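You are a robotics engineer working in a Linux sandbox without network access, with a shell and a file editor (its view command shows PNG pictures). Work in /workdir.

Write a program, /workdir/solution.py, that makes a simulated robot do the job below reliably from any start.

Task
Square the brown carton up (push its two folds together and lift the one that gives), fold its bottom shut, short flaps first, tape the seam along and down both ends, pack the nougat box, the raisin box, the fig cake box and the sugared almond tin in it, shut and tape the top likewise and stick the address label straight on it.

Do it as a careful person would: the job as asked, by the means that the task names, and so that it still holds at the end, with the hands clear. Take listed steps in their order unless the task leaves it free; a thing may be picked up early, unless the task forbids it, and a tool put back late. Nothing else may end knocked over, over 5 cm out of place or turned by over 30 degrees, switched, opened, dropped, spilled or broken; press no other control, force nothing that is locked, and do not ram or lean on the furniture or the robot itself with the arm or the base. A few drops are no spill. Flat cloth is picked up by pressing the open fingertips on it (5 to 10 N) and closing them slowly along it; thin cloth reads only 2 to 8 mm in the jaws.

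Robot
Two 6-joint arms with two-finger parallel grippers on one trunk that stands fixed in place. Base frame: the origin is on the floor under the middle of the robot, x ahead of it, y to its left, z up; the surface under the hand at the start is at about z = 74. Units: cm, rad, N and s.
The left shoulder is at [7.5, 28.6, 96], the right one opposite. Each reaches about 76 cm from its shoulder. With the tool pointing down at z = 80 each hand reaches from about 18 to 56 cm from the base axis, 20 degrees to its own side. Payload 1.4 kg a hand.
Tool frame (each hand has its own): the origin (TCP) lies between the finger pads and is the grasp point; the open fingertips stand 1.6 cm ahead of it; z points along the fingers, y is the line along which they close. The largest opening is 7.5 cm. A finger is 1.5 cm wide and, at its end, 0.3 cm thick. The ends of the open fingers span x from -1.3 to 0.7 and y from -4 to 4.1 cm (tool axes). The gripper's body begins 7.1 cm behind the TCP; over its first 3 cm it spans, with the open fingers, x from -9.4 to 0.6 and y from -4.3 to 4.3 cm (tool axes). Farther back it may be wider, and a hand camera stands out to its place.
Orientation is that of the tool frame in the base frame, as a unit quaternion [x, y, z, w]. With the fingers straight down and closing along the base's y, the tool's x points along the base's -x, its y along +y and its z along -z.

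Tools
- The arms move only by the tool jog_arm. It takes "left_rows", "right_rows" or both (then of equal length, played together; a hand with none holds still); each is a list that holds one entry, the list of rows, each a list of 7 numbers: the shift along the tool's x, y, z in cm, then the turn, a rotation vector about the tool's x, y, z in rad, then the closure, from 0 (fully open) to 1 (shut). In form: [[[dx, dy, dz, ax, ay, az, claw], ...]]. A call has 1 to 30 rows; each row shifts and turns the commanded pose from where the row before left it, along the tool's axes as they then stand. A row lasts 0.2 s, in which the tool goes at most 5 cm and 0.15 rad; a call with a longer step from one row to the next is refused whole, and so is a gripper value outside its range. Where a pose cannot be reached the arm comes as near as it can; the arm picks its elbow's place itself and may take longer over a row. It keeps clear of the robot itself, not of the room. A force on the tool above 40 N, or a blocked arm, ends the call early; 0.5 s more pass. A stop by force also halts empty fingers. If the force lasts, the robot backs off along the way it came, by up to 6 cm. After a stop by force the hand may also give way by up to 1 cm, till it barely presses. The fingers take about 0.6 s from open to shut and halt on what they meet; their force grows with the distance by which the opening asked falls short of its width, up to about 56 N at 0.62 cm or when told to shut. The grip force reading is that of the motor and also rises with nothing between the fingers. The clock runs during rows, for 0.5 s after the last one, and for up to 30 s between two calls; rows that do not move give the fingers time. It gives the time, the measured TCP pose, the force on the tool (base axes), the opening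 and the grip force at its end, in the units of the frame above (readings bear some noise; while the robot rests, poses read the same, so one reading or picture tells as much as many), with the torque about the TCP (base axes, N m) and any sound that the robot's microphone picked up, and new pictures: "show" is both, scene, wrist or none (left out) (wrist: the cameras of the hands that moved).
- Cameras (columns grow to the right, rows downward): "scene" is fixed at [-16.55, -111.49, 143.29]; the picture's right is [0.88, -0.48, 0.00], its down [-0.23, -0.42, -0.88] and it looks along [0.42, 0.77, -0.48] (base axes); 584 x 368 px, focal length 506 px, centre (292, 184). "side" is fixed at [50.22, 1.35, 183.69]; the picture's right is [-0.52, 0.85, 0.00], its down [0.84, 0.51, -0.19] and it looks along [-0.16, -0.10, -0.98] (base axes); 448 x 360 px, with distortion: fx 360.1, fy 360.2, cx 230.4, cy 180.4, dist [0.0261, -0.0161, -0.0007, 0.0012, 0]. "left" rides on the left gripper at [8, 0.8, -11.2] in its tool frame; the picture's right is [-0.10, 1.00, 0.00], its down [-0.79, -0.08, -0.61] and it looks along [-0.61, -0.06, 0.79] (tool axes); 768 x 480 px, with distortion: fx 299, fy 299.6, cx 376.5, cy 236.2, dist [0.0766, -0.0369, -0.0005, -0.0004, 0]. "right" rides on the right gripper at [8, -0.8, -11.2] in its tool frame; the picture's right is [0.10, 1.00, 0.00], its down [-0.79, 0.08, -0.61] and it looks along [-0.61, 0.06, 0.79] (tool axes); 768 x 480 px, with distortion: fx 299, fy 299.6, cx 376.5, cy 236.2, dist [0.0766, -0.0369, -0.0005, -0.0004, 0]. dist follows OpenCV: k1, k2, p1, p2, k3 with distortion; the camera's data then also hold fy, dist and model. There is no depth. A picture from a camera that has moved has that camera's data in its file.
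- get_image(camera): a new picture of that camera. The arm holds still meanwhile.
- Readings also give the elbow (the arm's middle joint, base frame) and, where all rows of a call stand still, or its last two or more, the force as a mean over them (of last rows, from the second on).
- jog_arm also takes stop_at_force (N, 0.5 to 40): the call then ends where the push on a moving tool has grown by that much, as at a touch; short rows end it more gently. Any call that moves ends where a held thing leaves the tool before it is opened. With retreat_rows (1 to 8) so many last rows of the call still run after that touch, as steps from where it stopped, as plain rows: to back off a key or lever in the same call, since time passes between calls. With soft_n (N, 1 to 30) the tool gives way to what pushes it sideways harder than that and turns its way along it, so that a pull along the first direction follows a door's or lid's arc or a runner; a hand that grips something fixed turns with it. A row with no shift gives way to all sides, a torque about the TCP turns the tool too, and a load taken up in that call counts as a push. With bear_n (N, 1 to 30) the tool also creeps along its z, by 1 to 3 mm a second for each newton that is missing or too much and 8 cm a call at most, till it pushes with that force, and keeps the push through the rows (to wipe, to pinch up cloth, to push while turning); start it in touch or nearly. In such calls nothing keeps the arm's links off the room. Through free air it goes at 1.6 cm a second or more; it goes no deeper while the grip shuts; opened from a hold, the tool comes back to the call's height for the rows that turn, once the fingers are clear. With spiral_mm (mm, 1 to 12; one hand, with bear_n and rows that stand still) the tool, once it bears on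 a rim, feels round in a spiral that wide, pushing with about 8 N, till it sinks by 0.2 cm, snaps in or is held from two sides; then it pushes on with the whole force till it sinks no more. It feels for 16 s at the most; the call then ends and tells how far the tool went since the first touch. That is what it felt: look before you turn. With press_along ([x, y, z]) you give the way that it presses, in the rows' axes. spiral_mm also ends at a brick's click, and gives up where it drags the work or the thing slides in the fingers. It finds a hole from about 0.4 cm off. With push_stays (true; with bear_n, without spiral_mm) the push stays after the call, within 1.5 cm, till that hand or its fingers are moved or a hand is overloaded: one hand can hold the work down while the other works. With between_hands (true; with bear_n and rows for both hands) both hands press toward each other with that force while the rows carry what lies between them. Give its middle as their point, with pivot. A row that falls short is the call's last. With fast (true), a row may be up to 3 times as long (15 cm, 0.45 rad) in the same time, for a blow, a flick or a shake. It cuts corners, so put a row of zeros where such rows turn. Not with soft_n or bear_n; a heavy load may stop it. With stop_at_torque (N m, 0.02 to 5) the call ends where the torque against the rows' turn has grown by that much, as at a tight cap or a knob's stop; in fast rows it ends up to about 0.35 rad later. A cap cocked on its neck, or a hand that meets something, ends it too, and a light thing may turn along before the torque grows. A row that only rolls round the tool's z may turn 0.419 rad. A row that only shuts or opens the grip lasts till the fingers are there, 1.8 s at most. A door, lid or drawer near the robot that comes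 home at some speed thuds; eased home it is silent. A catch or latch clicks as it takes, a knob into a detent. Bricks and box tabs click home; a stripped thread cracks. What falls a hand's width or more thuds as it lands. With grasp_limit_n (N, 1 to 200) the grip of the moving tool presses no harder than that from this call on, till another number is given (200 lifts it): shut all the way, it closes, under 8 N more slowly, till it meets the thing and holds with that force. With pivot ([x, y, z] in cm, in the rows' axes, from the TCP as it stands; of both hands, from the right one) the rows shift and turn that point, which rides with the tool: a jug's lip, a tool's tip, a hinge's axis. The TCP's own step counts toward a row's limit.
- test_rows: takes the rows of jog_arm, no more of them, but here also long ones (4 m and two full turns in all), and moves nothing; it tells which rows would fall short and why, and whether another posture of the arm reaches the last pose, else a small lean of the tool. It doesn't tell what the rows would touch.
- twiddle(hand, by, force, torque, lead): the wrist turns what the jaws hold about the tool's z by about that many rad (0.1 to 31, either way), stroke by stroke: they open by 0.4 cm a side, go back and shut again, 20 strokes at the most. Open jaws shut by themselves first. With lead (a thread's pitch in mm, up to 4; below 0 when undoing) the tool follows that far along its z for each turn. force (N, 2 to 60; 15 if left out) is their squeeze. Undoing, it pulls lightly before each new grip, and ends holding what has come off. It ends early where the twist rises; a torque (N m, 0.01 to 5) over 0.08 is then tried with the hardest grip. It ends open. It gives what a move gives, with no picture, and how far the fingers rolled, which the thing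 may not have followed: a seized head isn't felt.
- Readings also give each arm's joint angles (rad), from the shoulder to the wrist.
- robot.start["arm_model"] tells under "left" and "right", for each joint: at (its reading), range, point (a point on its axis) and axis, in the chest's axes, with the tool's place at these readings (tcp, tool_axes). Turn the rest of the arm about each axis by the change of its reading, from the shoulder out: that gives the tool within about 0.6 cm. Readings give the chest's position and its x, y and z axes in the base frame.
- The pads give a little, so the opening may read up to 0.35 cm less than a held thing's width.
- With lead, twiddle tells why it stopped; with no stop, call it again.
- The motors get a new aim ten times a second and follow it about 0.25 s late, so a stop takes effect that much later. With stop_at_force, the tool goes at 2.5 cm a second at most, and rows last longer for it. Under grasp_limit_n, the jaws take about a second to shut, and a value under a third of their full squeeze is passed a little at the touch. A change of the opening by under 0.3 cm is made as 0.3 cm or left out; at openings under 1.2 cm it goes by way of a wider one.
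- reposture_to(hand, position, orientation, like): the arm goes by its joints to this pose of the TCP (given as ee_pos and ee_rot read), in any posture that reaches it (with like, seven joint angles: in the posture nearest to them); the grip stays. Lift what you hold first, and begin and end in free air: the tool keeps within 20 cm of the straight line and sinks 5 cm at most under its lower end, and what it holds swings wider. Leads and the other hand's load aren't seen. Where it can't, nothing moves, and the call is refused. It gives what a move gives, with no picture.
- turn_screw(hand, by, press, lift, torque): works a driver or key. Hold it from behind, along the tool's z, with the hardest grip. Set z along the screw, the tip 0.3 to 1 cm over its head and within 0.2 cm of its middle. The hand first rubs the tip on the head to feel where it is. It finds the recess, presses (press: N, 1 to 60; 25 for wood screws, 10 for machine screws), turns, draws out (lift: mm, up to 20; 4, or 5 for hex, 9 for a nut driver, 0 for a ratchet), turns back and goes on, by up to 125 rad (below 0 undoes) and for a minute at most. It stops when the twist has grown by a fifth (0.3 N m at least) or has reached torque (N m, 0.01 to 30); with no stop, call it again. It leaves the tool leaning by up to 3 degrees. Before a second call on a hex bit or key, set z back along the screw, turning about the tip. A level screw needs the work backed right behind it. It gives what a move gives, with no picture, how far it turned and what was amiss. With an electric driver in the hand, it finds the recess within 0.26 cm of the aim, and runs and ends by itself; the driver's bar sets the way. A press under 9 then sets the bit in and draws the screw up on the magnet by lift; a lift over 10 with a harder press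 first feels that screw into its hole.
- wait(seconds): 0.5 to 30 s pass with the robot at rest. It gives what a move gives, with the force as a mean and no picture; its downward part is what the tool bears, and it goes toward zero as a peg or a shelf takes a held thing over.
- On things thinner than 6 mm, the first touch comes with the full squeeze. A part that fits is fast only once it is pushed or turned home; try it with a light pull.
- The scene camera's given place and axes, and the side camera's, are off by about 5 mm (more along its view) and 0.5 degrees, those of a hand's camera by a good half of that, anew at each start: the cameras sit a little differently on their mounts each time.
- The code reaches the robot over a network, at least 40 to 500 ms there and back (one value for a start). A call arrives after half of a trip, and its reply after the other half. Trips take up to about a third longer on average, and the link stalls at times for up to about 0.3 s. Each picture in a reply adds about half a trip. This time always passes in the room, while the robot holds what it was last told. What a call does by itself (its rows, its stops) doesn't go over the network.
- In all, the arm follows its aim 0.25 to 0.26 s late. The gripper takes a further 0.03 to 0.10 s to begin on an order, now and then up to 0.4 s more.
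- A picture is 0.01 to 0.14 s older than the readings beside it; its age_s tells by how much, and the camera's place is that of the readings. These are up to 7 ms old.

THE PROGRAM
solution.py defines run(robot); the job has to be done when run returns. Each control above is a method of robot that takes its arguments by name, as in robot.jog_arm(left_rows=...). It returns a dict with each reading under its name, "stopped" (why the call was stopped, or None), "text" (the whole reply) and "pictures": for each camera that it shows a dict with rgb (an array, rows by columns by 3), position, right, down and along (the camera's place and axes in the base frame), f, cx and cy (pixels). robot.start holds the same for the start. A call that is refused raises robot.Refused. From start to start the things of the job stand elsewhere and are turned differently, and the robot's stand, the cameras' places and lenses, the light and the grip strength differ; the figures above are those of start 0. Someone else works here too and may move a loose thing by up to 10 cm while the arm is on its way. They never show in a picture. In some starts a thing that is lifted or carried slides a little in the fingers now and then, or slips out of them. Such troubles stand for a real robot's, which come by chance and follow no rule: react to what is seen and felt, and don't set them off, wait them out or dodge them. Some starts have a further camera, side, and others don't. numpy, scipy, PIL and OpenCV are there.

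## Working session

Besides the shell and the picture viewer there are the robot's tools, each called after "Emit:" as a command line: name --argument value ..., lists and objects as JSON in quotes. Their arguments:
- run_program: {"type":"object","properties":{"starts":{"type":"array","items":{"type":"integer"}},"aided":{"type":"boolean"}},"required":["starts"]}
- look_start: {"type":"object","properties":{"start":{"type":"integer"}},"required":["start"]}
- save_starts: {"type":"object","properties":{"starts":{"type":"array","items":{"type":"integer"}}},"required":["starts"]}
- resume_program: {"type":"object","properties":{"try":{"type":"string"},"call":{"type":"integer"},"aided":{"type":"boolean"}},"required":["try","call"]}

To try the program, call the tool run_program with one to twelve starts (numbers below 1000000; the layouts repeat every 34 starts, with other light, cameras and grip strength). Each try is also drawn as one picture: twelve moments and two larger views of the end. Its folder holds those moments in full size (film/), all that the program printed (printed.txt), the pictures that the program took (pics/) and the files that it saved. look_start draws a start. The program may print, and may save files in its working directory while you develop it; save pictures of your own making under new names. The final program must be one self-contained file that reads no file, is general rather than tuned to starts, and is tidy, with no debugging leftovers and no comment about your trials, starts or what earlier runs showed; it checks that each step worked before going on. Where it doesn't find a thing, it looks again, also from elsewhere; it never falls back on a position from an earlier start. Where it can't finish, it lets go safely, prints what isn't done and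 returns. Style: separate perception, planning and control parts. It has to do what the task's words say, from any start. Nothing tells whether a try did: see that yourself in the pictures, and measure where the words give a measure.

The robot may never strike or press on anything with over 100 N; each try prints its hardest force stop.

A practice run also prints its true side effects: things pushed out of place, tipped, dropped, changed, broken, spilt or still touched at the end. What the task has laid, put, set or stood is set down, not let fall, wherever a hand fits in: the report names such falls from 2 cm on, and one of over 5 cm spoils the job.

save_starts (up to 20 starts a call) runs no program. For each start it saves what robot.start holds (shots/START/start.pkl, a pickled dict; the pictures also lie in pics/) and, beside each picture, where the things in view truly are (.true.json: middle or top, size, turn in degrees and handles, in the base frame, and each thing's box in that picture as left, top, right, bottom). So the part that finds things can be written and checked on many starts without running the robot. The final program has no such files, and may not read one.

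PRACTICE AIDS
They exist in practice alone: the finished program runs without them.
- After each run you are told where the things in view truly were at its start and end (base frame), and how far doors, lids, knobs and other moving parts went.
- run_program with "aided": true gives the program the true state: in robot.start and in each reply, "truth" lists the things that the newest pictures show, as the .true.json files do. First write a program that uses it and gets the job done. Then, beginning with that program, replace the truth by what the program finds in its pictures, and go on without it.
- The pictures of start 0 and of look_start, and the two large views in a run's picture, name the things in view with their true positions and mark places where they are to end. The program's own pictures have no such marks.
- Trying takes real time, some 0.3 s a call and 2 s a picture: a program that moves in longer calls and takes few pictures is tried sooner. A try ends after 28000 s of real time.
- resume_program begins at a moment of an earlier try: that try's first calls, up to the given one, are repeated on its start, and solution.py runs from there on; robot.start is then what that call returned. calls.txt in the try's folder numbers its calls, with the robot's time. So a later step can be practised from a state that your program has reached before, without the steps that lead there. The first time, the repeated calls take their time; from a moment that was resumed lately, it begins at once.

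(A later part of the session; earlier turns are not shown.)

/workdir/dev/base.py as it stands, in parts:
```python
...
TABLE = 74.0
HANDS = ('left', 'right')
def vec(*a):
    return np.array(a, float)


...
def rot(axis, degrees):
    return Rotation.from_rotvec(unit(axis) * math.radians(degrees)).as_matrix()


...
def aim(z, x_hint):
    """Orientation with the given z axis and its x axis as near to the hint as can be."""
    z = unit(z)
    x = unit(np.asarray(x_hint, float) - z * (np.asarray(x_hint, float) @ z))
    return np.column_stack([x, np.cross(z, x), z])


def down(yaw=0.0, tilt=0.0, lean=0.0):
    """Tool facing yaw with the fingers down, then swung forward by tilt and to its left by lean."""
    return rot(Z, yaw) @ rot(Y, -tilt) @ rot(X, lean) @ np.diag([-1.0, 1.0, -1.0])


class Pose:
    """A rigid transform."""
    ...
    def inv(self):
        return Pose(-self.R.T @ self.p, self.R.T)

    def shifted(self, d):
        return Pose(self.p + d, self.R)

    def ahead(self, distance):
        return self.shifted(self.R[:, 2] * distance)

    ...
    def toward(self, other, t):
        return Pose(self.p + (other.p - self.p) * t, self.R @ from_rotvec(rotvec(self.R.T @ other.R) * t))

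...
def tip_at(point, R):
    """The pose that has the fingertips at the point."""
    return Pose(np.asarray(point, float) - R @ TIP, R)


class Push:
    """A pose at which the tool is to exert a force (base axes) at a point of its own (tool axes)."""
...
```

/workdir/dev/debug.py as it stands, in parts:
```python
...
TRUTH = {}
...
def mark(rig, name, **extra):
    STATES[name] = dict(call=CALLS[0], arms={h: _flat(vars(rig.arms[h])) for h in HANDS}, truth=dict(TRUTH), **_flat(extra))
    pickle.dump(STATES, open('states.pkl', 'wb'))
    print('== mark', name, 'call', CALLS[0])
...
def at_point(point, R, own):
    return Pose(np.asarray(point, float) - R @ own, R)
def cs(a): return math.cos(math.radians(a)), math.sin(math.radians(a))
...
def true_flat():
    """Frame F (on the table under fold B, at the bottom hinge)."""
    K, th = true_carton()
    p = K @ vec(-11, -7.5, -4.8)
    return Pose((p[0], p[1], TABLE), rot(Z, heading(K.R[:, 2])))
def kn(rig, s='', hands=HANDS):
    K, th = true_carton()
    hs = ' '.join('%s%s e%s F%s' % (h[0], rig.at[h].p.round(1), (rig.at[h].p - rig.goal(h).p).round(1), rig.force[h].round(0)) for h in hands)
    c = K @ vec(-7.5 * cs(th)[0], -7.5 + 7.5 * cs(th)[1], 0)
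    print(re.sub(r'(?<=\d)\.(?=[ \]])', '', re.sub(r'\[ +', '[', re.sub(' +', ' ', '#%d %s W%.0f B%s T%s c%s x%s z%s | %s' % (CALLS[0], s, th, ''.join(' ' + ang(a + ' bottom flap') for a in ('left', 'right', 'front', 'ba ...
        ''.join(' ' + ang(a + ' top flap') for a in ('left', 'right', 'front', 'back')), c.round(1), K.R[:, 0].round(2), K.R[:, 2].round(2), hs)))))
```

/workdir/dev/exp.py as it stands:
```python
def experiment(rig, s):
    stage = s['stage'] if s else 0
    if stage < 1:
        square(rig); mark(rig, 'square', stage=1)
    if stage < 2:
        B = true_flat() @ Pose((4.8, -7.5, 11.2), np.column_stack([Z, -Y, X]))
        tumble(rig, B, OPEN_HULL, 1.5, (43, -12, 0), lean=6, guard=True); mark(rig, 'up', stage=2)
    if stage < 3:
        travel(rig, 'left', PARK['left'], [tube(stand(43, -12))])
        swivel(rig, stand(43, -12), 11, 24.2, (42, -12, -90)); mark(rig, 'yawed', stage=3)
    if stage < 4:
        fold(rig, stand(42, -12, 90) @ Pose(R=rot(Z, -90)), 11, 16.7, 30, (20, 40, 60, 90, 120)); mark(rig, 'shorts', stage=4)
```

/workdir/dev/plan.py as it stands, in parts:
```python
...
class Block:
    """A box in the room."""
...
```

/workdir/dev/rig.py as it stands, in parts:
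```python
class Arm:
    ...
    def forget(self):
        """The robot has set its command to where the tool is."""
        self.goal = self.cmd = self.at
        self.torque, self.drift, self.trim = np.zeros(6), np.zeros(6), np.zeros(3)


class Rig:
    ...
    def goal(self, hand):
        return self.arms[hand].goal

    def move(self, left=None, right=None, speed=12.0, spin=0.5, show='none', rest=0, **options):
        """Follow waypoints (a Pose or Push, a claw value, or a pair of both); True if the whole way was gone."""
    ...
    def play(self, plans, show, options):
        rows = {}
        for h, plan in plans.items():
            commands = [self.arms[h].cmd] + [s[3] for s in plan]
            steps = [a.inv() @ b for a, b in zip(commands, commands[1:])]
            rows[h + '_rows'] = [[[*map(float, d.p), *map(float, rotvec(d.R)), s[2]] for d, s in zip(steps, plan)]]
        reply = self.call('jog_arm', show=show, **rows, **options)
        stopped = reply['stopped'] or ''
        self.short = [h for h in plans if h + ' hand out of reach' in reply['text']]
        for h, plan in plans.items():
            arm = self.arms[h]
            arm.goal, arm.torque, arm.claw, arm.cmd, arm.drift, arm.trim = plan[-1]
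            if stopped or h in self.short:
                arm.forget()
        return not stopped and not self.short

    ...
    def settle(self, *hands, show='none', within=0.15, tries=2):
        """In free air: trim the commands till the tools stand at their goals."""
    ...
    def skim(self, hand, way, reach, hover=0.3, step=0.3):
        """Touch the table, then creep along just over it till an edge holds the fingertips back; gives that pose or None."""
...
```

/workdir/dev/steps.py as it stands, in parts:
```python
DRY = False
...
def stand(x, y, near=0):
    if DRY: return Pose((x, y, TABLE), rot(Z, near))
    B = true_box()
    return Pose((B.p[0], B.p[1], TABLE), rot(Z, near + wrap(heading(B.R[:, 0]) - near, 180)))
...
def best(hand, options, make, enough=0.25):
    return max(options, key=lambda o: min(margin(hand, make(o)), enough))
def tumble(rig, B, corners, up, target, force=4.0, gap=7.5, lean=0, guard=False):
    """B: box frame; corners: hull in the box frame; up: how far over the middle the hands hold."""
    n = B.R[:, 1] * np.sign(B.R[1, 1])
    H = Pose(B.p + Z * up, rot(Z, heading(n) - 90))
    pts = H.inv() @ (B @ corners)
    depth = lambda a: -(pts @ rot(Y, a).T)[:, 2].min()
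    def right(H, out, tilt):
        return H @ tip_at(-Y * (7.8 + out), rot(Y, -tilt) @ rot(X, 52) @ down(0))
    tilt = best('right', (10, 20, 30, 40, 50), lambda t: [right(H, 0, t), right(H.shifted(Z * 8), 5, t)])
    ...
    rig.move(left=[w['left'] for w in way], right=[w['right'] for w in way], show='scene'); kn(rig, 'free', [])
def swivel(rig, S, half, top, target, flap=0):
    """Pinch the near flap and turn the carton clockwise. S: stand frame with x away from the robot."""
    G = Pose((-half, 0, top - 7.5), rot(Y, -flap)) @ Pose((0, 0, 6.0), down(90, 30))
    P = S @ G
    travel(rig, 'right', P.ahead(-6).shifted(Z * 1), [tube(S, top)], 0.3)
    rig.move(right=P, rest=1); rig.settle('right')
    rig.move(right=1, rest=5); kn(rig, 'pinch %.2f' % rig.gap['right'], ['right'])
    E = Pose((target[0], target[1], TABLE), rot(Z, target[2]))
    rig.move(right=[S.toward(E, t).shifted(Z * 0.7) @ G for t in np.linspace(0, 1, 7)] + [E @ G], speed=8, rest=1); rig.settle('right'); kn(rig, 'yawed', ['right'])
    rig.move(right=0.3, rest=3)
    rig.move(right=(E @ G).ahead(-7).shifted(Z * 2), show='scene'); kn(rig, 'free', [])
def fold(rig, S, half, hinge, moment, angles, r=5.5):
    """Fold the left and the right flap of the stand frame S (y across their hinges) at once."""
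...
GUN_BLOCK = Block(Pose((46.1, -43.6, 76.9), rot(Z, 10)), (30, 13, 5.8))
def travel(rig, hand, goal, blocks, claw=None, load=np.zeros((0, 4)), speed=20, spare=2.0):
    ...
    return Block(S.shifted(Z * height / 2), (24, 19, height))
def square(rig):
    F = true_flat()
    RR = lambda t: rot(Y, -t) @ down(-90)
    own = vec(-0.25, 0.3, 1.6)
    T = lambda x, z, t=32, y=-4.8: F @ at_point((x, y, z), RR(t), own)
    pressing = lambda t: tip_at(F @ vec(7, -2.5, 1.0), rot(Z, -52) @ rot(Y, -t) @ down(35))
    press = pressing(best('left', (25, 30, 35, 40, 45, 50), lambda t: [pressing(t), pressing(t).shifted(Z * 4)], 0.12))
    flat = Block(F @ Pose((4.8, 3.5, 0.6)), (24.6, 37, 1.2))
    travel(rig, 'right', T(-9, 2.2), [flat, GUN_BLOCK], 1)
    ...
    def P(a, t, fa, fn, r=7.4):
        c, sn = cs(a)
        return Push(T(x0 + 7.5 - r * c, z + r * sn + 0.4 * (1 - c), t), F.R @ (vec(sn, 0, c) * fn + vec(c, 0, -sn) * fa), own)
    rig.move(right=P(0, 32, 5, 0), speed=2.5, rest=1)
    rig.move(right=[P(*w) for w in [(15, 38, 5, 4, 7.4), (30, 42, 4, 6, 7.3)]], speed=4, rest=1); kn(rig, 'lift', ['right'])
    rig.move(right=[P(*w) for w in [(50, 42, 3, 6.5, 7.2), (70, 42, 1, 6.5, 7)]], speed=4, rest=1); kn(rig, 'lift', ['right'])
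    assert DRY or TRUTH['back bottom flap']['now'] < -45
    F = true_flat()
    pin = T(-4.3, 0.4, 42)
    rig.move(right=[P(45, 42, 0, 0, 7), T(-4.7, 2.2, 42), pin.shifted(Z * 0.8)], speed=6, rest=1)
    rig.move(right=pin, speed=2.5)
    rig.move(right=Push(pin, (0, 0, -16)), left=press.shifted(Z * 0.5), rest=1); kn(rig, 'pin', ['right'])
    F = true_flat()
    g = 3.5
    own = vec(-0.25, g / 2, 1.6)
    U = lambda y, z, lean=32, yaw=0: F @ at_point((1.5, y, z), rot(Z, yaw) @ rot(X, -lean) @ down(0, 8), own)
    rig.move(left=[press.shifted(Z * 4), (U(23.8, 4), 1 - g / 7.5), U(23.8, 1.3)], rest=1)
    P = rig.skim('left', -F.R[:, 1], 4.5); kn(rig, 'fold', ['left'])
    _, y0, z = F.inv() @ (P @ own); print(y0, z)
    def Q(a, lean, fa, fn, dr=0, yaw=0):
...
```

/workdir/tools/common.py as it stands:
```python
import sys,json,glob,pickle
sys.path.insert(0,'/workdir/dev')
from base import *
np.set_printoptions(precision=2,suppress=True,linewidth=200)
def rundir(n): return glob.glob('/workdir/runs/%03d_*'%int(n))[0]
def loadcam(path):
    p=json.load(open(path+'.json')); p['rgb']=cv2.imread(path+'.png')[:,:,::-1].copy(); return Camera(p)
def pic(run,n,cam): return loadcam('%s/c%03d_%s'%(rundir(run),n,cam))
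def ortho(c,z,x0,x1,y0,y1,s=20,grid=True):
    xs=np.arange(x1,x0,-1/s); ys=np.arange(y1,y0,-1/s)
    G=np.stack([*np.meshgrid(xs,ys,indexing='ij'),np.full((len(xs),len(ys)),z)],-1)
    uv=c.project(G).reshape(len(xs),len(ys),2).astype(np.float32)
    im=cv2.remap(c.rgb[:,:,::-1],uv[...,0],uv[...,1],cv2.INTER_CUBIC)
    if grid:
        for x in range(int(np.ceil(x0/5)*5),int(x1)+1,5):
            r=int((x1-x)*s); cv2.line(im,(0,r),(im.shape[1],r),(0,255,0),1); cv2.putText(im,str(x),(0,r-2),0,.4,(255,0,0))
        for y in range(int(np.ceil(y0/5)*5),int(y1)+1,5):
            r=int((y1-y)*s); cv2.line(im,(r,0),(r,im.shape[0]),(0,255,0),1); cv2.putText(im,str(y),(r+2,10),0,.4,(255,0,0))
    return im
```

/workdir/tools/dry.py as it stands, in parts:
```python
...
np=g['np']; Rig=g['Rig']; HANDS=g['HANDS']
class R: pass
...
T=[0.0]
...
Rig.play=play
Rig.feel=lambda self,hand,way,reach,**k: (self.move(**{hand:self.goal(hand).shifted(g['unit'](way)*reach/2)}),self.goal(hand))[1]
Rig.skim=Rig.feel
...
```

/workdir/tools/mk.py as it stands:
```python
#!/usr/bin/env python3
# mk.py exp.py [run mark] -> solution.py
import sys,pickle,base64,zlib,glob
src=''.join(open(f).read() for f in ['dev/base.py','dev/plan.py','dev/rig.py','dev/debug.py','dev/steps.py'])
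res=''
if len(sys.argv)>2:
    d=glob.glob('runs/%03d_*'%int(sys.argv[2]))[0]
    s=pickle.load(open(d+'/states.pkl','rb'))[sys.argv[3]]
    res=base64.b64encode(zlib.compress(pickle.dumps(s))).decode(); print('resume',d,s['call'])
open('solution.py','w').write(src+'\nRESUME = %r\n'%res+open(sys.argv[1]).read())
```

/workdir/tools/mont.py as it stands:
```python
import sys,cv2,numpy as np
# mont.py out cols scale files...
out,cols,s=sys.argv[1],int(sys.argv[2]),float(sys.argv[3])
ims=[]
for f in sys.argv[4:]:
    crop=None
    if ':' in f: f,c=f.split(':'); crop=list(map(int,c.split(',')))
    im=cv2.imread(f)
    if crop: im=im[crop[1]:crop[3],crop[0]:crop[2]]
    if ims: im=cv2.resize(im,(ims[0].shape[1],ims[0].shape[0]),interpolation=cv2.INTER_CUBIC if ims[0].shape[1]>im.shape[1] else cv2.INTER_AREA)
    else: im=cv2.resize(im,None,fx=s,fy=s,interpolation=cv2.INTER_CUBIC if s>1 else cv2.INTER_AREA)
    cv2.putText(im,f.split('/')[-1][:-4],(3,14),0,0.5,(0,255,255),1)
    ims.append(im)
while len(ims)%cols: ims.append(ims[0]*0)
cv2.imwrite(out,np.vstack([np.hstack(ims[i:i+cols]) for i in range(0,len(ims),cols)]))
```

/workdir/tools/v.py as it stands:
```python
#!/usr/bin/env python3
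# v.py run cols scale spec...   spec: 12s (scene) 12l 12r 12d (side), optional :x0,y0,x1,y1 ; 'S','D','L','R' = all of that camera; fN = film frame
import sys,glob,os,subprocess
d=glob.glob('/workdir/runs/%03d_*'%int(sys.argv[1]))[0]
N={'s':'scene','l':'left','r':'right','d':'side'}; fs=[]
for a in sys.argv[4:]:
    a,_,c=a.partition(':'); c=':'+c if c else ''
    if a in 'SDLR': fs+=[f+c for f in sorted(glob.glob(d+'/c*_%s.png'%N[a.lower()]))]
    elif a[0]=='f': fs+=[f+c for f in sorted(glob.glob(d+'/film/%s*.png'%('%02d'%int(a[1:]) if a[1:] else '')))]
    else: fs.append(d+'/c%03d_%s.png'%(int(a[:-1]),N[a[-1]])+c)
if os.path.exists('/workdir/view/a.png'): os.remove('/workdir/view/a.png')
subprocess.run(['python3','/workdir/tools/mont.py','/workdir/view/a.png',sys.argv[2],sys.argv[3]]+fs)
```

```bash
cd /workdir; python3 - <<'E'
import re
s=open('dev/rig.py').read()
s=s.replace("""            if stopped or h in self.short:
                arm.forget()
""","""        for h in HANDS if stopped else self.short:
            self.arms[h].forget()
""")
open('dev/rig.py','w').write(s)
s=open('dev/steps.py').read()
s=s.replace("    g = 3.5\n","    g = 7.5\n")
s=s.replace("""    pin = T(-4.3, 0.4, 42)
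    rig.move(right=[P(45, 42, 0, 0, 7), T(-4.7, 2.2, 42), pin.shifted(Z * 0.8)], speed=6, rest=1)
    rig.move(right=pin, speed=2.5)
""","""    pin = T(-4.3, z - 0.1, 42)
    rig.move(right=[P(45, 42, 0, 0, 7), T(-4.7, z + 1.4, 42), pin.shifted(Z * 0.8)], speed=6, rest=1)
    rig.move(right=pin, speed=2.5, rest=1); kn(rig, 'pin0', ['right'])
""")
open('dev/steps.py','w').write(s)
E
python3 tools/mk.py dev/exp.py; python3 tools/dry.py 8
```

```text
travel right margin 0.07 [ 0.36  0.13  2.98 -0.5  -0.19 -1.88] room [11.17 -0.2 ]
travel left margin 0.18 [-0.82  1.21  0.82  0.51 -0.05  0.54] room [14.12  0.33]
-7.049999999999997 1.5999999999999943
21.549999999999997 1.2999999999999972
== mark square call 17
== mark up call 31
== mark yawed call 38
== mark folded11 call 46
== mark shorts call 47
dry time 126 s, calls 47
```

Emit:
run_program --starts '[8]' --aided true

```text
start 8: the program ran to its end; ended at 31 s after 21 calls; force stops 0; side effects: none; picture: runs/039_start8/film.png
truly, at the start (base frame, cm): brown carton middle [44.7, -4.5, 74.2], turned -90.0 degrees; nougat box middle [39.6, 37.1, 75.2], turned -98.0 degrees; brown carton inside top [40.5, -4.5, 81.8], turned -90.0 degrees; raisin box middle [32.9, 23.4, 75.8], turned 22.0 degrees; fig cake box middle [29.1, 12.1, 75.5], turned 95.0 degrees; sugared almond tin middle [50.3, 34.2, 76.9], turned -42.0 degrees; address label middle [55.2, 23.0, 81.5], turned -90.0 degrees; brown carton front bottom flap middle [36.1, -4.5, 74.2], turned to 0.0 degrees (shut 90.0, open 0.0); brown carton left bottom flap middle [36.5, -1.0, 74.8], turned to 0.0 degrees (shut 90.0, open 0.0); brown carton back bottom flap middle [36.1, -19.5, 75.1], turned to 0.0 degrees (shut 90.0, open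 0.0); brown carton left wall middle [44.7, -1.0, 74.8], turned to 2.0 degrees (shut 90.0, open 0.0); brown carton right bottom flap middle [36.5, -23.0, 74.4], turned to -0.0 degrees (shut 90.0, open 0.0); label feeder middle [57.8, 23.0, 77.7], turned -90.0 degrees; brown carton back wall middle [44.7, -19.5, 75.1], turned to 178.0 degrees (shut 90.0, open 0.0); brown carton right wall middle [44.7, -23.0, 74.4], turned to 2.0 degrees (shut 90.0, open 0.0); brown carton left top flap middle [52.9, -1.0, 74.8], turned to 0.0 degrees (shut 90.0, open 0.0)
truly, at the end (base frame, cm): brown carton middle [44.6, -5.3, 74.2], turned -86.0 degrees; nougat box middle [39.6, 37.1, 75.2], turned -98.0 degrees; brown carton inside top [40.4, -5.6, 81.9], turned -86.0 degrees; raisin box middle [32.9, 23.4, 75.8], turned 22.0 degrees; fig cake box middle [29.1, 12.1, 75.5], turned 95.0 degrees; sugared almond tin middle [50.3, 34.2, 76.9], turned -42.0 degrees; address label middle [55.2, 23.0, 81.5], turned -90.0 degrees; brown carton back wall middle [45.7, -20.2, 75.1], turned to 178.0 degrees (shut 90.0, open 0.0); brown carton back bottom flap middle [37.1, -20.9, 75.2], turned to -1.7 degrees (shut 90.0, open 0.0); brown carton right bottom flap middle [37.7, -24.3, 74.4], turned to -0.1 degrees (shut 90.0, open 0.0); brown carton back top flap middle [54.3, -19.6, 75.2], turned to -1.0 degrees (shut 90.0, open 0.0); brown carton right wall middle [45.9, -23.7, 74.4], turned to 2.0 degrees (shut 90.0, open 0.0); brown carton front top flap middle [53.2, -4.6, 74.2], turned to 1.1 degrees (shut 90.0, open 0.0); brown carton left wall middle [44.3, -1.8, 74.8], turned to 2.0 degrees (shut 90.0, open 0.0); brown carton front bottom flap middle [36.0, -5.9, 74.2], turned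 to -0.1 degrees (shut 90.0, open 0.0); brown carton left top flap middle [52.6, -1.2, 74.9], turned to -1.0 degrees (shut 90.0, open 0.0)
truly, parts that move: brown carton front bottom flap turns from 90 (shut) to 0 (open) degrees: 0 at the start, -0.1 to 0 on the way, -0.1 at the end; brown carton left bottom flap turns from 90 (shut) to 0 (open) degrees: 0 at the start, 0 to 0 on the way, 0 at the end; brown carton back bottom flap turns from 90 (shut) to 0 (open) degrees: 0 at the start, -2.2 to 0.4 on the way, -1.7 at the end; brown carton left wall turns from 90 (shut) to 0 (open) degrees: 2 at the start, 2 to 2 on the way, 2 at the end; brown carton right bottom flap turns from 90 (shut) to 0 (open) degrees: -0 at the start, -0.1 to -0 on the way, -0.1 at the end; brown carton back wall turns from 90 (shut) to 0 (open) degrees: 178 at the start, 178 to 178 on the way, 178 at the end; brown carton right wall turns from 90 (shut) to 0 (open) degrees: 2 at the start, 2 to 2 on the way, 2 at the end; brown carton left top flap turns from 90 (shut) to 0 (open) degrees: 0 at the start, -1 to 0 on the way, -1 at the end
travel right margin 0.07 [ 0.36  0.13  2.98 -0.5  -0.19 -1.88] room [11.17 -0.2 ]
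travel left margin 0.18 [-0.82  1.21  0.82  0.51 -0.05  0.54] room [14.12  0.32]
#4 press W2 B 0~ 0 -0 0 T 0 ? 0 0 c[44.8 -12.2 74.8] x[-0 1 0.03] z[1 0 0.01] | l[45.9 -17.5 77.3] e[-0.2 -0.3 1.1] F[1 1 14] r[29.5 -20.4 76.5] e[-0.5 -0.3 -0.3] F[-1 0 1]
#18 edge W2 B 0~ 0 -0 0 T 0 ? 0 0 c[44.8 -12.2 74.8] x[-0 1 0.03] z[1 0 0.01] | r[31.5 -20.2 76.3] e[-0.8 -0.1 -0.2] F[-4 0 1]
-7.274367639916143 1.2665956783580157
!! #20 stopped in row 7 (right hand): the arm was blocked (hand on something outside); the commanded pose is now the measured one
#21 abort W2 B 0~ -0 -0 -2 T -1 ? 1 -1 c[45.1 -12.8 74.6] x[-0.07 1 -0 ] z[1 0.07 0.01] | l[46.9 -18 78.3] e[0.8 -0.8 2.1] F[-1 1 0] r[31.5 -21.2 78.9] e[-0.1 -1.2 2.4] F[-1 0 -0]
```

```bash
cd /workdir
cat > dev/exp2.py <<'E'
def experiment(rig, s):
    F = true_flat()
    flat = Block(F @ Pose((4.8, 3.5, 0.6)), (24.6, 37, 1.2))
    own = vec(-0.25, 0.3, 1.6)
    T = lambda x, z, t=35, y=9: F @ at_point((x, y, z), rot(Y, -t) @ down(-90), own)
    ownr = vec(-0.25, -0.3, 1.6)
    U = lambda y, z, lean=55, x=-5: F @ at_point((x, y, z), rot(X, lean) @ down(0, 8), ownr)
    travel(rig, 'left', T(-9.5, 2.5), [flat], 1)
    travel(rig, 'right', U(-17.5, 2.5), [flat, GUN_BLOCK], 1)
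    rig.move(left=T(-9.3, 1.6), right=U(-17, 1.4), rest=1)
    mark(rig, 'ready')
    rig.skim('left', F.R[:, 0], 2.7, hover=0.6); kn(rig, 'pushed', ['left'])
    P = rig.goal('left').shifted(-Z * 0.3)
    rig.move(left=Push(P, F.R @ vec(0.5, 0, -8)), speed=2, rest=2, show='both'); kn(rig, 'pin', ['left'])
    F = true_flat(); print('tip in F', F.inv() @ (rig.at['left'] @ own))
    P = rig.skim('right', F.R[:, 1], 3.6, hover=0.15) or rig.goal('right'); kn(rig, 'edge', ['right'])
    _, y0, z = F.inv() @ (P @ ownr); print(y0, z)
    def Q(a, fa, fn, dr=0):
        c, sn = cs(a); r = 15.2 + dr
        return Push(U(y0 + 15.2 - r * c, z + r * sn), F.R @ (vec(0, sn, c) * fn + vec(0, c, -sn) * fa), ownr)
    rig.move(right=Q(0, 2.5, 0), speed=2.5, rest=1)
    for w in [(5, 2.5, 1), (12, 2.5, 1), (25, 2, 1, -0.5), (45, 1, 1, -1.5), (65, 0, 1, -3), (82, 0, 1, -5)]:
        rig.move(right=Q(*w), speed=4, rest=1, show='scene'); kn(rig, 'lift', ['right'])
E
python3 tools/mk.py dev/exp2.py; sed -i 's/Rig.feel=lambda self,hand,way,reach,\*\*k/Rig.feel=lambda self,hand,way,reach,*a,**k/' tools/dry.py; python3 tools/dry.py 8
```

```text
travel left margin 0.96 [-1.25  0.82  1.65  0.45  0.57 -0.39] room [14.12 -1.61]
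no route
dry time 0 s, calls 0
```

```bash
cd /workdir; python3 - <<'E'
s=open('dev/exp2.py').read()
a="    travel(rig, 'left', T(-9.5, 2.5), [flat], 1)\n"; b="    travel(rig, 'right', U(-17.5, 2.5), [flat, GUN_BLOCK], 1)\n"
s=s.replace(a+b,b+a); open('dev/exp2.py','w').write(s)
E
python3 tools/mk.py dev/exp2.py; python3 tools/dry.py 8
```

```text
travel right margin 0.57 [-0.54  0.87  1.79  0.96  0.88  0.69] room [11.17 -4.12]
travel left margin 0.96 [-1.25  0.82  1.65  0.45  0.57 -0.39] room [14.12 -0.37]
== mark ready call 3
tip in F [-7.95  9.    1.3 ]
-15.200000000000001 1.4000000000000057
dry time 25 s, calls 13
```

```bash
cd /workdir; cat tools/maps.py; python3 tools/maps.py; ls -la view | head -30
```

```text
import sys; sys.path.insert(0,'/workdir/tools')
from common import *
ims=[]
for s in range(34):
    c=loadcam(f'/workdir/shots/{s}/pics/000_side')
    im=ortho(c,74.5,15,90,-75,50,s=2.4,grid=False)
    for x in (30,40,50,60): cv2.line(im,(0,int((90-x)*2.4)),(6,int((90-x)*2.4)),(0,255,0),1)
    cv2.line(im,(int(50*2.4),0),(int(50*2.4),im.shape[0]),(0,255,0),1)
    for yb in (30,-30): cv2.circle(im,(int((50-yb)*2.4),int(84*2.4)),int(50*2.4),(255,0,0),1)
    cv2.putText(im,str(s),(2,12),0,.5,(0,0,255),2)
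    ims.append(im)
ims.append(ims[0]*0)
cv2.imwrite('/workdir/view/a.png',np.vstack([np.hstack(ims[i:i+5]) for i in range(0,35,5)]))
total 2900
drwxr-xr-x 2 agent agent    4096 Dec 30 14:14 .
drwxr-xr-x 9 agent agent    4096 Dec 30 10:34 ..
-rw-r--r-- 1 agent agent 2958794 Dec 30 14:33 a.png
```

View /workdir/view/a.png

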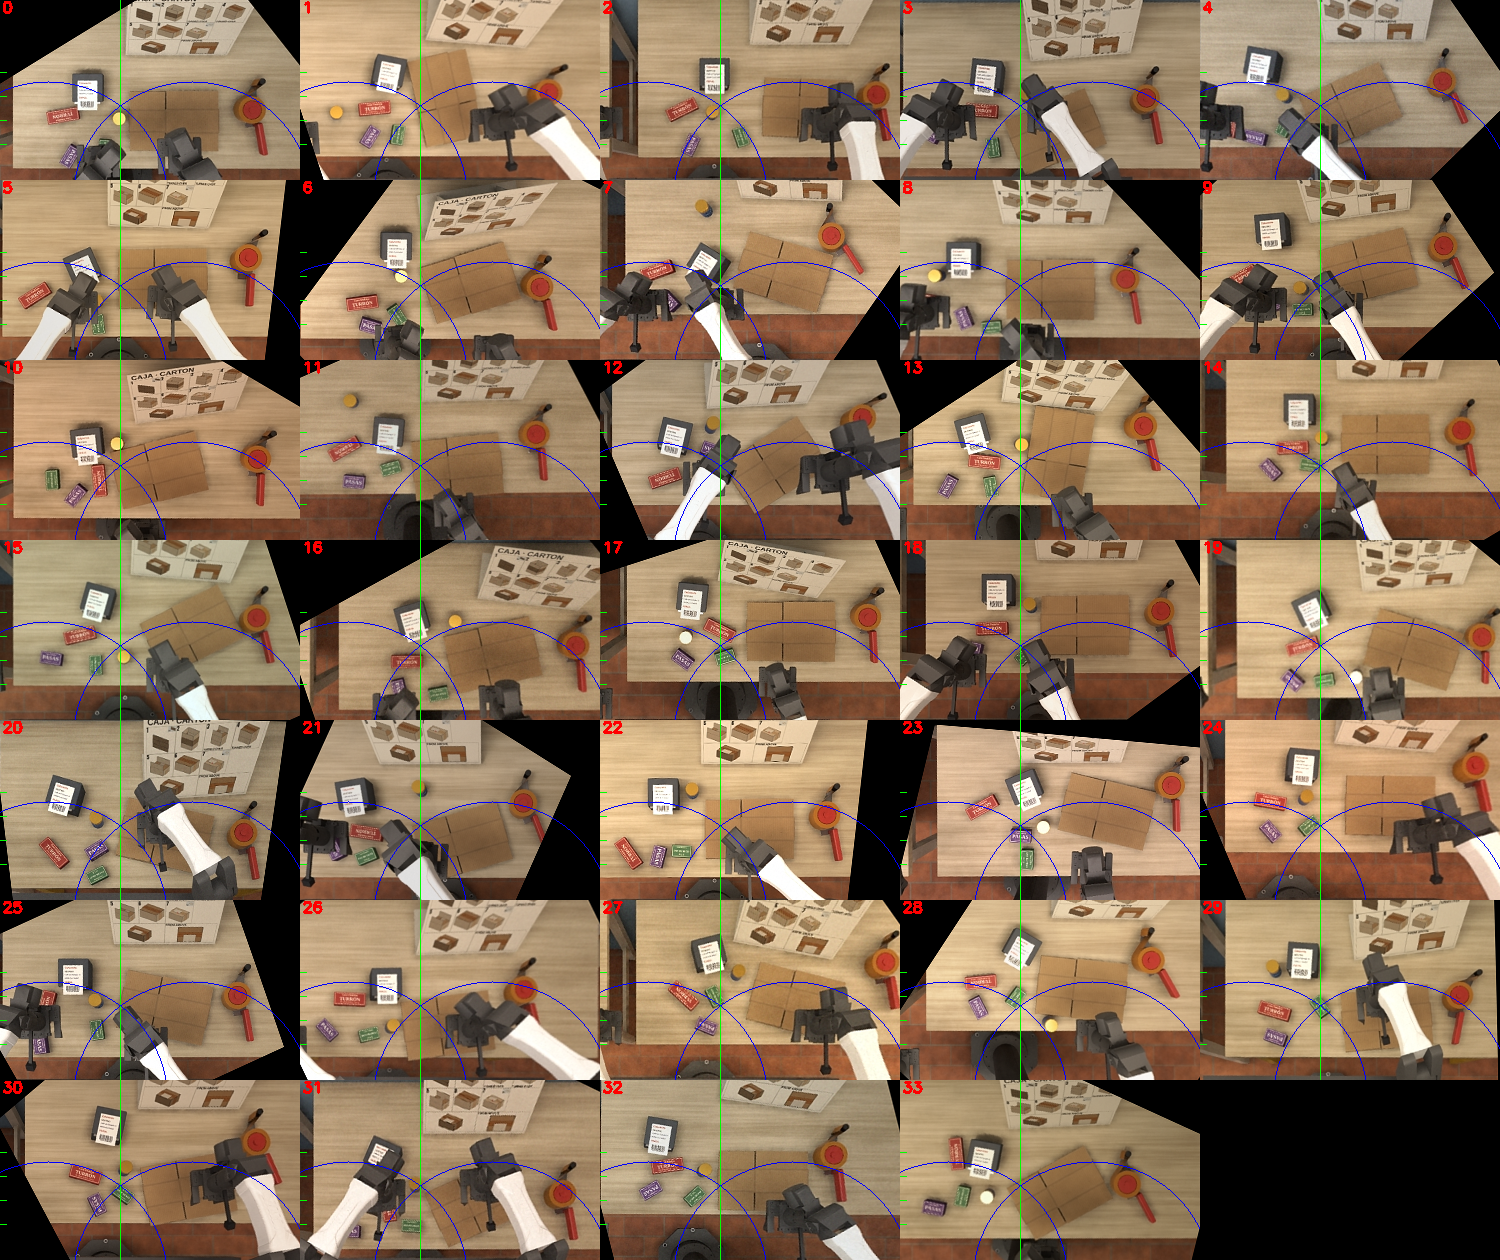

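```bash
cd /workdir; python3 - <<'E'
s=open('dev/exp2.py').read()
s=s.replace("lean=55, x=-5: F @ at_point((x, y, z), rot(X, lean) @ down(0, 8), ownr)","lean=24, x=-5: F @ at_point((x, y, z), rot(X, lean) @ down(0, 8), ownr)")
s=s.replace("def Q(a, fa, fn, dr=0):","def Q(a, fa, fn, dr=0, lean=24):").replace("z + r * sn), F.R","z + r * sn, lean), F.R")
s=s.replace("[(5, 2.5, 1), (12, 2.5, 1), (25, 2, 1, -0.5), (45, 1, 1, -1.5), (65, 0, 1, -3), (82, 0, 1, -5)]","[(5, 3, 1, 0, 28), (12, 3, 1, 0, 36), (25, 2.5, 1, 0, 52), (45, 1, 1, -1, 60), (65, 0, 1, -2.5, 60), (82, 0, 1, -4, 56)]")
s=s.replace("3.6, hover=0.15)","3.6, hover=0.3)")
open('dev/exp2.py','w').write(s)
E
python3 tools/mk.py dev/exp2.py; python3 tools/dry.py 8
```

```text
travel right margin 0.93 [-0.33  0.5   2.12  0.52  0.44  0.3 ] room [11.17 -1.08]
travel left margin 0.96 [-1.25  0.82  1.65  0.45  0.57 -0.39] room [14.12 -0.37]
== mark ready call 3
tip in F [-7.95  9.    1.3 ]
-15.200000000000008 1.4000000000000057
dry time 25 s, calls 13
```

Emit:
run_program --starts '[8]' --aided true

```text
start 8: the program ran to its end; ended at 61 s after 48 calls; force stops 0; side effects: pc carton right bottom is still touched; pc carton front bottom is still touched; picture: runs/040_start8/film.png
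truly, at the start (base frame, cm): brown carton middle [44.7, -4.5, 74.2], turned -90.0 degrees; nougat box middle [39.6, 37.1, 75.2], turned -98.0 degrees; brown carton inside top [40.5, -4.5, 81.8], turned -90.0 degrees; raisin box middle [32.9, 23.4, 75.8], turned 22.0 degrees; fig cake box middle [29.1, 12.1, 75.5], turned 95.0 degrees; sugared almond tin middle [50.3, 34.2, 76.9], turned -42.0 degrees; address label middle [55.2, 23.0, 81.5], turned -90.0 degrees; brown carton front bottom flap middle [36.1, -4.5, 74.2], turned to 0.0 degrees (shut 90.0, open 0.0); brown carton left bottom flap middle [36.5, -1.0, 74.8], turned to 0.0 degrees (shut 90.0, open 0.0); brown carton back bottom flap middle [36.1, -19.5, 75.1], turned to 0.0 degrees (shut 90.0, open 0.0); brown carton left wall middle [44.7, -1.0, 74.8], turned to 2.0 degrees (shut 90.0, open 0.0); brown carton right bottom flap middle [36.5, -23.0, 74.4], turned to -0.0 degrees (shut 90.0, open 0.0); label feeder middle [57.8, 23.0, 77.7], turned -90.0 degrees; brown carton back wall middle [44.7, -19.5, 75.1], turned to 178.0 degrees (shut 90.0, open 0.0); brown carton right wall middle [44.7, -23.0, 74.4], turned to 2.0 degrees (shut 90.0, open 0.0); brown carton left top flap middle [52.9, -1.0, 74.8], turned to 0.0 degrees (shut 90.0, open 0.0)
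truly, at the end (base frame, cm): brown carton middle [46.0, -4.5, 74.2], turned -94.0 degrees; nougat box middle [39.6, 37.1, 75.2], turned -98.0 degrees; brown carton inside top [41.8, -4.3, 81.9], turned -94.0 degrees; raisin box middle [32.9, 23.4, 75.8], turned 22.0 degrees; fig cake box middle [29.1, 12.1, 75.5], turned 95.0 degrees; sugared almond tin middle [50.3, 34.2, 76.9], turned -42.0 degrees; address label middle [55.2, 23.0, 81.5], turned -90.0 degrees; brown carton front bottom flap middle [37.3, -4.0, 74.2], turned to -0.1 degrees (shut 90.0, open 0.0); brown carton right bottom flap middle [37.0, -16.0, 81.8], turned to 6.7 degrees (shut 90.0, open 0.0); brown carton right wall middle [45.2, -16.9, 81.7], turned to 80.3 degrees (shut 90.0, open 0.0); brown carton back bottom flap middle [37.2, -6.5, 89.4], turned to -1.0 degrees (shut 90.0, open 0.0); brown carton left bottom flap middle [38.3, 5.9, 81.8], turned to -0.2 degrees (shut 90.0, open 0.0); brown carton back wall middle [45.8, -7.0, 89.3], turned to 99.7 degrees (shut 90.0, open 0.0); brown carton left wall middle [46.6, 5.4, 81.8], turned to 80.3 degrees (shut 90.0, open 0.0); brown carton right top flap middle [53.4, -17.4, 81.7], turned to -0.0 degrees (shut 90.0, open 0.0); brown carton front top flap middle [54.6, -5.0, 74.2], turned to 0.1 degrees (shut 90.0, open 0.0)
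truly, parts that move: brown carton front bottom flap turns from 90 (shut) to 0 (open) degrees: 0 at the start, -0.6 to 0 on the way, -0.1 at the end; brown carton left bottom flap turns from 90 (shut) to 0 (open) degrees: 0 at the start, -0.2 to 0 on the way, -0.2 at the end; brown carton back bottom flap turns from 90 (shut) to 0 (open) degrees: 0 at the start, -1 to 0 on the way, -1 at the end; brown carton left wall turns from 90 (shut) to 0 (open) degrees: 2 at the start, 2 to 80.3 on the way, 80.3 at the end; brown carton right bottom flap turns from 90 (shut) to 0 (open) degrees: -0 at the start, -0.1 to 6.7 on the way, 6.7 at the end; brown carton back wall turns from 90 (shut) to 0 (open) degrees: 178 at the start, 99.7 to 178 on the way, 99.7 at the end; brown carton right wall turns from 90 (shut) to 0 (open) degrees: 2 at the start, 2 to 80.3 on the way, 80.3 at the end; brown carton left top flap turns from 90 (shut) to 0 (open) degrees: 0 at the start, 0 to 0 on the way, 0 at the end
travel right margin 0.93 [-0.33  0.5   2.12  0.52  0.44  0.3 ] room [11.17 -1.09]
travel left margin 0.96 [-1.25  0.82  1.65  0.45  0.57 -0.39] room [14.12 -0.37]
== mark ready call 3
#20 pushed W2 B -0 -0 0 0 T 0~ ? 0 0~ c[45.4 -12 74.6] x[0.06 1 0 ] z[1 -0.06 -0.01] | l[32 -6.2 76.5] e[-0.1 0.1 0 ] F[-1 2 0]
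#21 pin W2 B -0 -0 -0 0 T 0~ ? 0 0~ c[45.4 -12 74.6] x[0.06 1 0 ] z[1 -0.06 -0.01] | l[31.9 -6.3 76 ] e[-0.3 -0.1 -0.2] F[-2 0 9]
tip in F [-7.94  8.19  0.87]
#41 edge W2 B -0 -0 -0 0 T 0~ ? 0 0~ c[45.4 -12 74.6] x[0.06 1 0 ] z[1 -0.06 -0.01] | r[34.5 -30.6 75.8] e[-0.1 -0.7 -0.1] F[1 -4 0]
-15.36321315581963 0.3009339830323938
#43 lift W7 B -0 1 -0 -0 T 0~ ? 0 0~ c[45.4 -11.9 75.3] x[0.06 1 0 ] z[1 -0.06 -0.01] | r[34.2 -30.7 77.2] e[0.2 -0.1 0.1] F[-1 -2 -0]
#44 lift W15 B -0 2 -0 -1 T 0~ -0 0~ 0~ c[45.5 -11.8 76.3] x[0.06 1 0.01] z[1 -0.06 -0 ] | r[34.2 -30.6 79 ] e[0.2 -0 0.1] F[-1 -1 -2]
#45 lift W27 B -0 2 -1 -1 T 0~ -0 0~ 0~ c[45.5 -11.2 77.8] x[0.06 1 0.01] z[1 -0.06 -0.01] | r[34.2 -29.8 81.6] e[0.1 -0 -0.3] F[-1 0 -1]
#46 lift W45 B -0 4 -0 -1 T 0~ -0 0 0~ c[45.6 -9.8 79.6] x[0.06 1 0 ] z[1 -0.06 -0.01] | r[34.1 -26.5 84.9] e[-0.2 -0.3 -0.4] F[2 -3 -2]
#47 lift W64 B -0 6 -0 -1 T 0~ -0 0 0~ c[45.7 -7.9 81.1] x[0.06 1 0 ] z[1 -0.06 -0 ] | r[34.5 -21.9 86.6] e[-0.1 -0.3 -0.2] F[1 -3 -1]
#48 lift W80 B -0 7 -0 -1 T 0~ -0 0 0~ c[45.9 -5.8 81.7] x[0.06 1 0 ] z[1 -0.06 -0 ] | r[34.7 -17.9 86.5] e[-0.1 -0.2 -0 ] F[1 -2 -1]
```

```bash
cd /workdir
python3 tools/v.py 40 2 0.8 21l 48s; ls runs/040_start8/film
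```

```text
00_0s.png
01_7s.png
02_18s.png
03_23s.png
04_33s.png
05_38s.png
06_49s.png
07_51s.png
08_54s.png
09_57s.png
10_61s.png
11_61s.png
```

View /workdir/view/a.png

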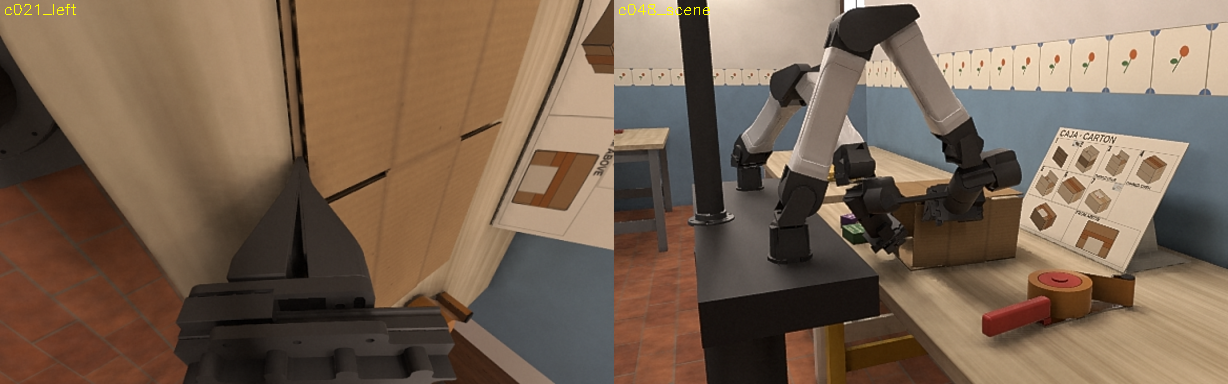

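```bash
cd /workdir; python3 - <<'E'
s=open('dev/steps.py').read()
i=s.index('def square(rig):')
s=s[:i]+'''def pivot_R(tilt): return rot(Y, -tilt) @ rot(X, 52) @ down(0)
def square(rig):
    F = true_flat()
    flat = Block(F @ Pose((4.8, 3.5, 0.6)), (24.6, 37, 1.2))
    own = vec(-0.25, 0.3, 1.6)
    T = lambda x, z, t=35, y=9: F @ at_point((x, y, z), rot(Y, -t) @ down(-90), own)
    ownr = vec(-0.25, -0.3, 1.6)
    U = lambda y, z, lean=24, x=-4: F @ at_point((x, y, z), rot(X, lean) @ down(0, 8), ownr)
    travel(rig, 'right', U(-17.5, 2.5), [flat, GUN_BLOCK], 1)
    travel(rig, 'left', T(-9.5, 2.5), [flat], 1)
    rig.move(left=T(-9.3, 1.6), right=U(-17, 1.4), rest=1)
    rig.skim('left', F.R[:, 0], 2.7, hover=0.6)
    P = rig.goal('left').shifted(-Z * 0.3)
    rig.move(left=Push(P, F.R @ vec(0.5, 0, -9)), speed=2, rest=2); kn(rig, 'pin', ['left'])
    F = true_flat()
    E = rig.skim('right', F.R[:, 1], 3.6, hover=0.3) or rig.goal('right')
    _, y0, z = F.inv() @ (E @ ownr); print(y0, z)
    def Q(a, fa, fn, dr=0, lean=24, x=-4):
        c, sn = cs(a); r = 15.2 + dr
        return Push(U(y0 + 15.2 - r * c, z + r * sn, lean, x), F.R @ (vec(0, sn, c) * fn + vec(0, c, -sn) * fa), ownr)
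    rig.move(right=Q(0, 2.5, 0), speed=2.5, rest=1)
    rig.move(right=[Q(*w) for w in [(5, 3, 1, 0, 28), (12, 3, 1, 0, 36), (25, 2.5, 1, 0, 52)]], speed=4, rest=1, show='scene'); kn(rig, 'lift', ['right'])
    assert DRY or TRUTH['left wall']['now'] > 15
    rig.move(right=[Q(*w) for w in [(45, 1, 1, -1, 60, -3), (65, 0, 1, -3, 60, 1), (87, 0, 1, -6, 54, 4.8)]], speed=5, rest=1); kn(rig, 'lift', ['right'])
    rig.move(left=[P.shifted(Z * 0.5), P.ahead(-4)], speed=5, rest=1, show='scene'); kn(rig, 'unpinned', [])
'''
i=s.index('def tumble('); j=s.index('def swivel(')
s=s[:i]+'''def tumble(rig, H, half, pts, target, force=4.0, gap=7.5, lean=0, guard=False):
    """H: level frame between the hands, y to the left; pts: the hull in it."""
    depth = lambda a: -(pts @ rot(Y, a).T)[:, 2].min()
    def right(H, out, tilt):
        return H @ tip_at(-Y * (half + 0.3 + out), pivot_R(tilt))
    tilt = best('right', (10, 20, 30, 40, 50), lambda t: [right(H, 0, t), right(H.shifted(Z * 8), 5, t)])
    def hands(H, a, out=0, f=0, lean=0):
        d = rot(Y, 25 + a) @ X
        L = H @ tip_at(Y * (half + 0.2 + out), rot(X, lean) @ aim(-Y * cs(36)[0] + d * cs(36)[1], d))
        return dict(left=Push(L, -H.R[:, 1] * f), right=Push(right(H, out, tilt), H.R[:, 1] * f))
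    hull = Block(H @ Pose((pts.max(0) + pts.min(0)) / 2), np.ptp(pts, axis=0))
    travel(rig, 'left', hands(H, 0, 4)['left'].pose, [hull], 1 - gap / 7.5); kn(rig, 'round', [])
    if guard:
        rig.move(left=hands(H, 0, 1)['left'], rest=1, speed=8); rig.settle('left')
    else:
        travel(rig, 'right', hands(H, 0, 4)['right'].pose, [hull, GUN_BLOCK], 1)
        rig.move(**hands(H, 0, 2), rest=1, speed=8)
        rig.settle(*HANDS)
    rig.move(**hands(H, 0), speed=4)
    rig.move(**hands(H, 0, 0, force), speed=3, rest=1, show='scene'); kn(rig, 'held')
    E = Pose((target[0], target[1], H.p[2]), rot(Z, target[2]))
    for angles in ((0, 15, 30, 45), (60, 75, 90)):
        way = []
        for a in angles:
            P = H.toward(E, min(1, a / 60)); P.p[2] = TABLE + depth(a) + 2.5
            way.append(hands(P, a, 0, force))
        rig.move(left=[w['left'] for w in way], right=[w['right'] for w in way], speed=8, rest=1, show='scene'); kn(rig, 'turn')
    P.p[2] = TABLE + depth(90) - 0.3
    rig.move(**hands(P, 90, 0, force), speed=3, rest=1); kn(rig, 'down')
    rig.move(**hands(P, 90, 0.5, 0), speed=3)
    way = [hands(P, 90, 5), hands(P.shifted(Z * 12), 90, 7)]
    rig.move(left=[w['left'] for w in way], right=[w['right'] for w in way], show='scene'); kn(rig, 'free', [])
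def corners(lo, hi): return np.array([[x, y, z] for x in (lo[0], hi[0]) for y in (lo[1], hi[1]) for z in (lo[2], hi[2])], float)
'''+s[j:]
open('dev/steps.py','w').write(s)
E
cat > dev/exp.py <<'E'
def experiment(rig, s):
    stage = s['stage'] if s else 0
    if stage < 1:
        square(rig); mark(rig, 'square', stage=1)
    if stage < 2:
        H = true_flat() @ Pose((4.8, 11, 9))
        tumble(rig, H, 11.2, corners((-12.3, -11.2, -9), (12.3, 11.2, 6.4)), (43, -8, 0), guard=True); mark(rig, 'up', stage=2)
    if stage < 3:
        fold(rig, stand(43, -8, 90) @ Pose(R=rot(Z, -90)), 11, 16.7, 30, (20, 40, 60, 90, 120)); mark(rig, 'shorts', stage=3)
E
python3 tools/mk.py dev/exp.py; python3 tools/dry.py 8
```

```text
travel right margin 0.98 [-0.32  0.52  2.07  0.54  0.44  0.28] room [11.17 -1.26]
travel left margin 0.96 [-1.25  0.82  1.65  0.45  0.57 -0.39] room [14.12 -0.37]
-15.200000000000001 1.4000000000000057
== mark square call 10
DRY #20 tumble:671 experiment:760 left margin -0.12 [-0.16  0.76  0.95  1.65 -0.99 -1.29] trunk 24.5
DRY #20 tumble:671 experiment:760 right margin 0.05 [-0.27  0.58  1.25  1.48  0.9   0.45] trunk 24.6
== mark up call 20
DRY #22 fold:695 experiment:762 left margin -0.02 [-0.19  0.69  1.03  1.55 -0.96 -1.27] trunk 25.8
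== mark folded11 call 28
== mark shorts call 29
dry time 69 s, calls 29
```

```bash
cd /workdir; python3 - <<'E'
s=open('dev/steps.py').read()
s=s.replace("way = [hands(P, 90, 5), hands(P.shifted(Z * 12), 90, 7)]","way = [hands(P, 90, 3), hands(P.shifted(Z * 4), 50, 6)]")
open('dev/steps.py','w').write(s)
E
python3 tools/mk.py dev/exp.py; python3 tools/dry.py 8
```

```text
travel right margin 0.98 [-0.32  0.52  2.07  0.54  0.44  0.28] room [11.17 -1.26]
travel left margin 0.96 [-1.25  0.82  1.65  0.45  0.57 -0.39] room [14.12 -0.37]
-15.200000000000001 1.4000000000000057
== mark square call 10
== mark up call 20
== mark folded11 call 28
== mark shorts call 29
dry time 68 s, calls 29
```

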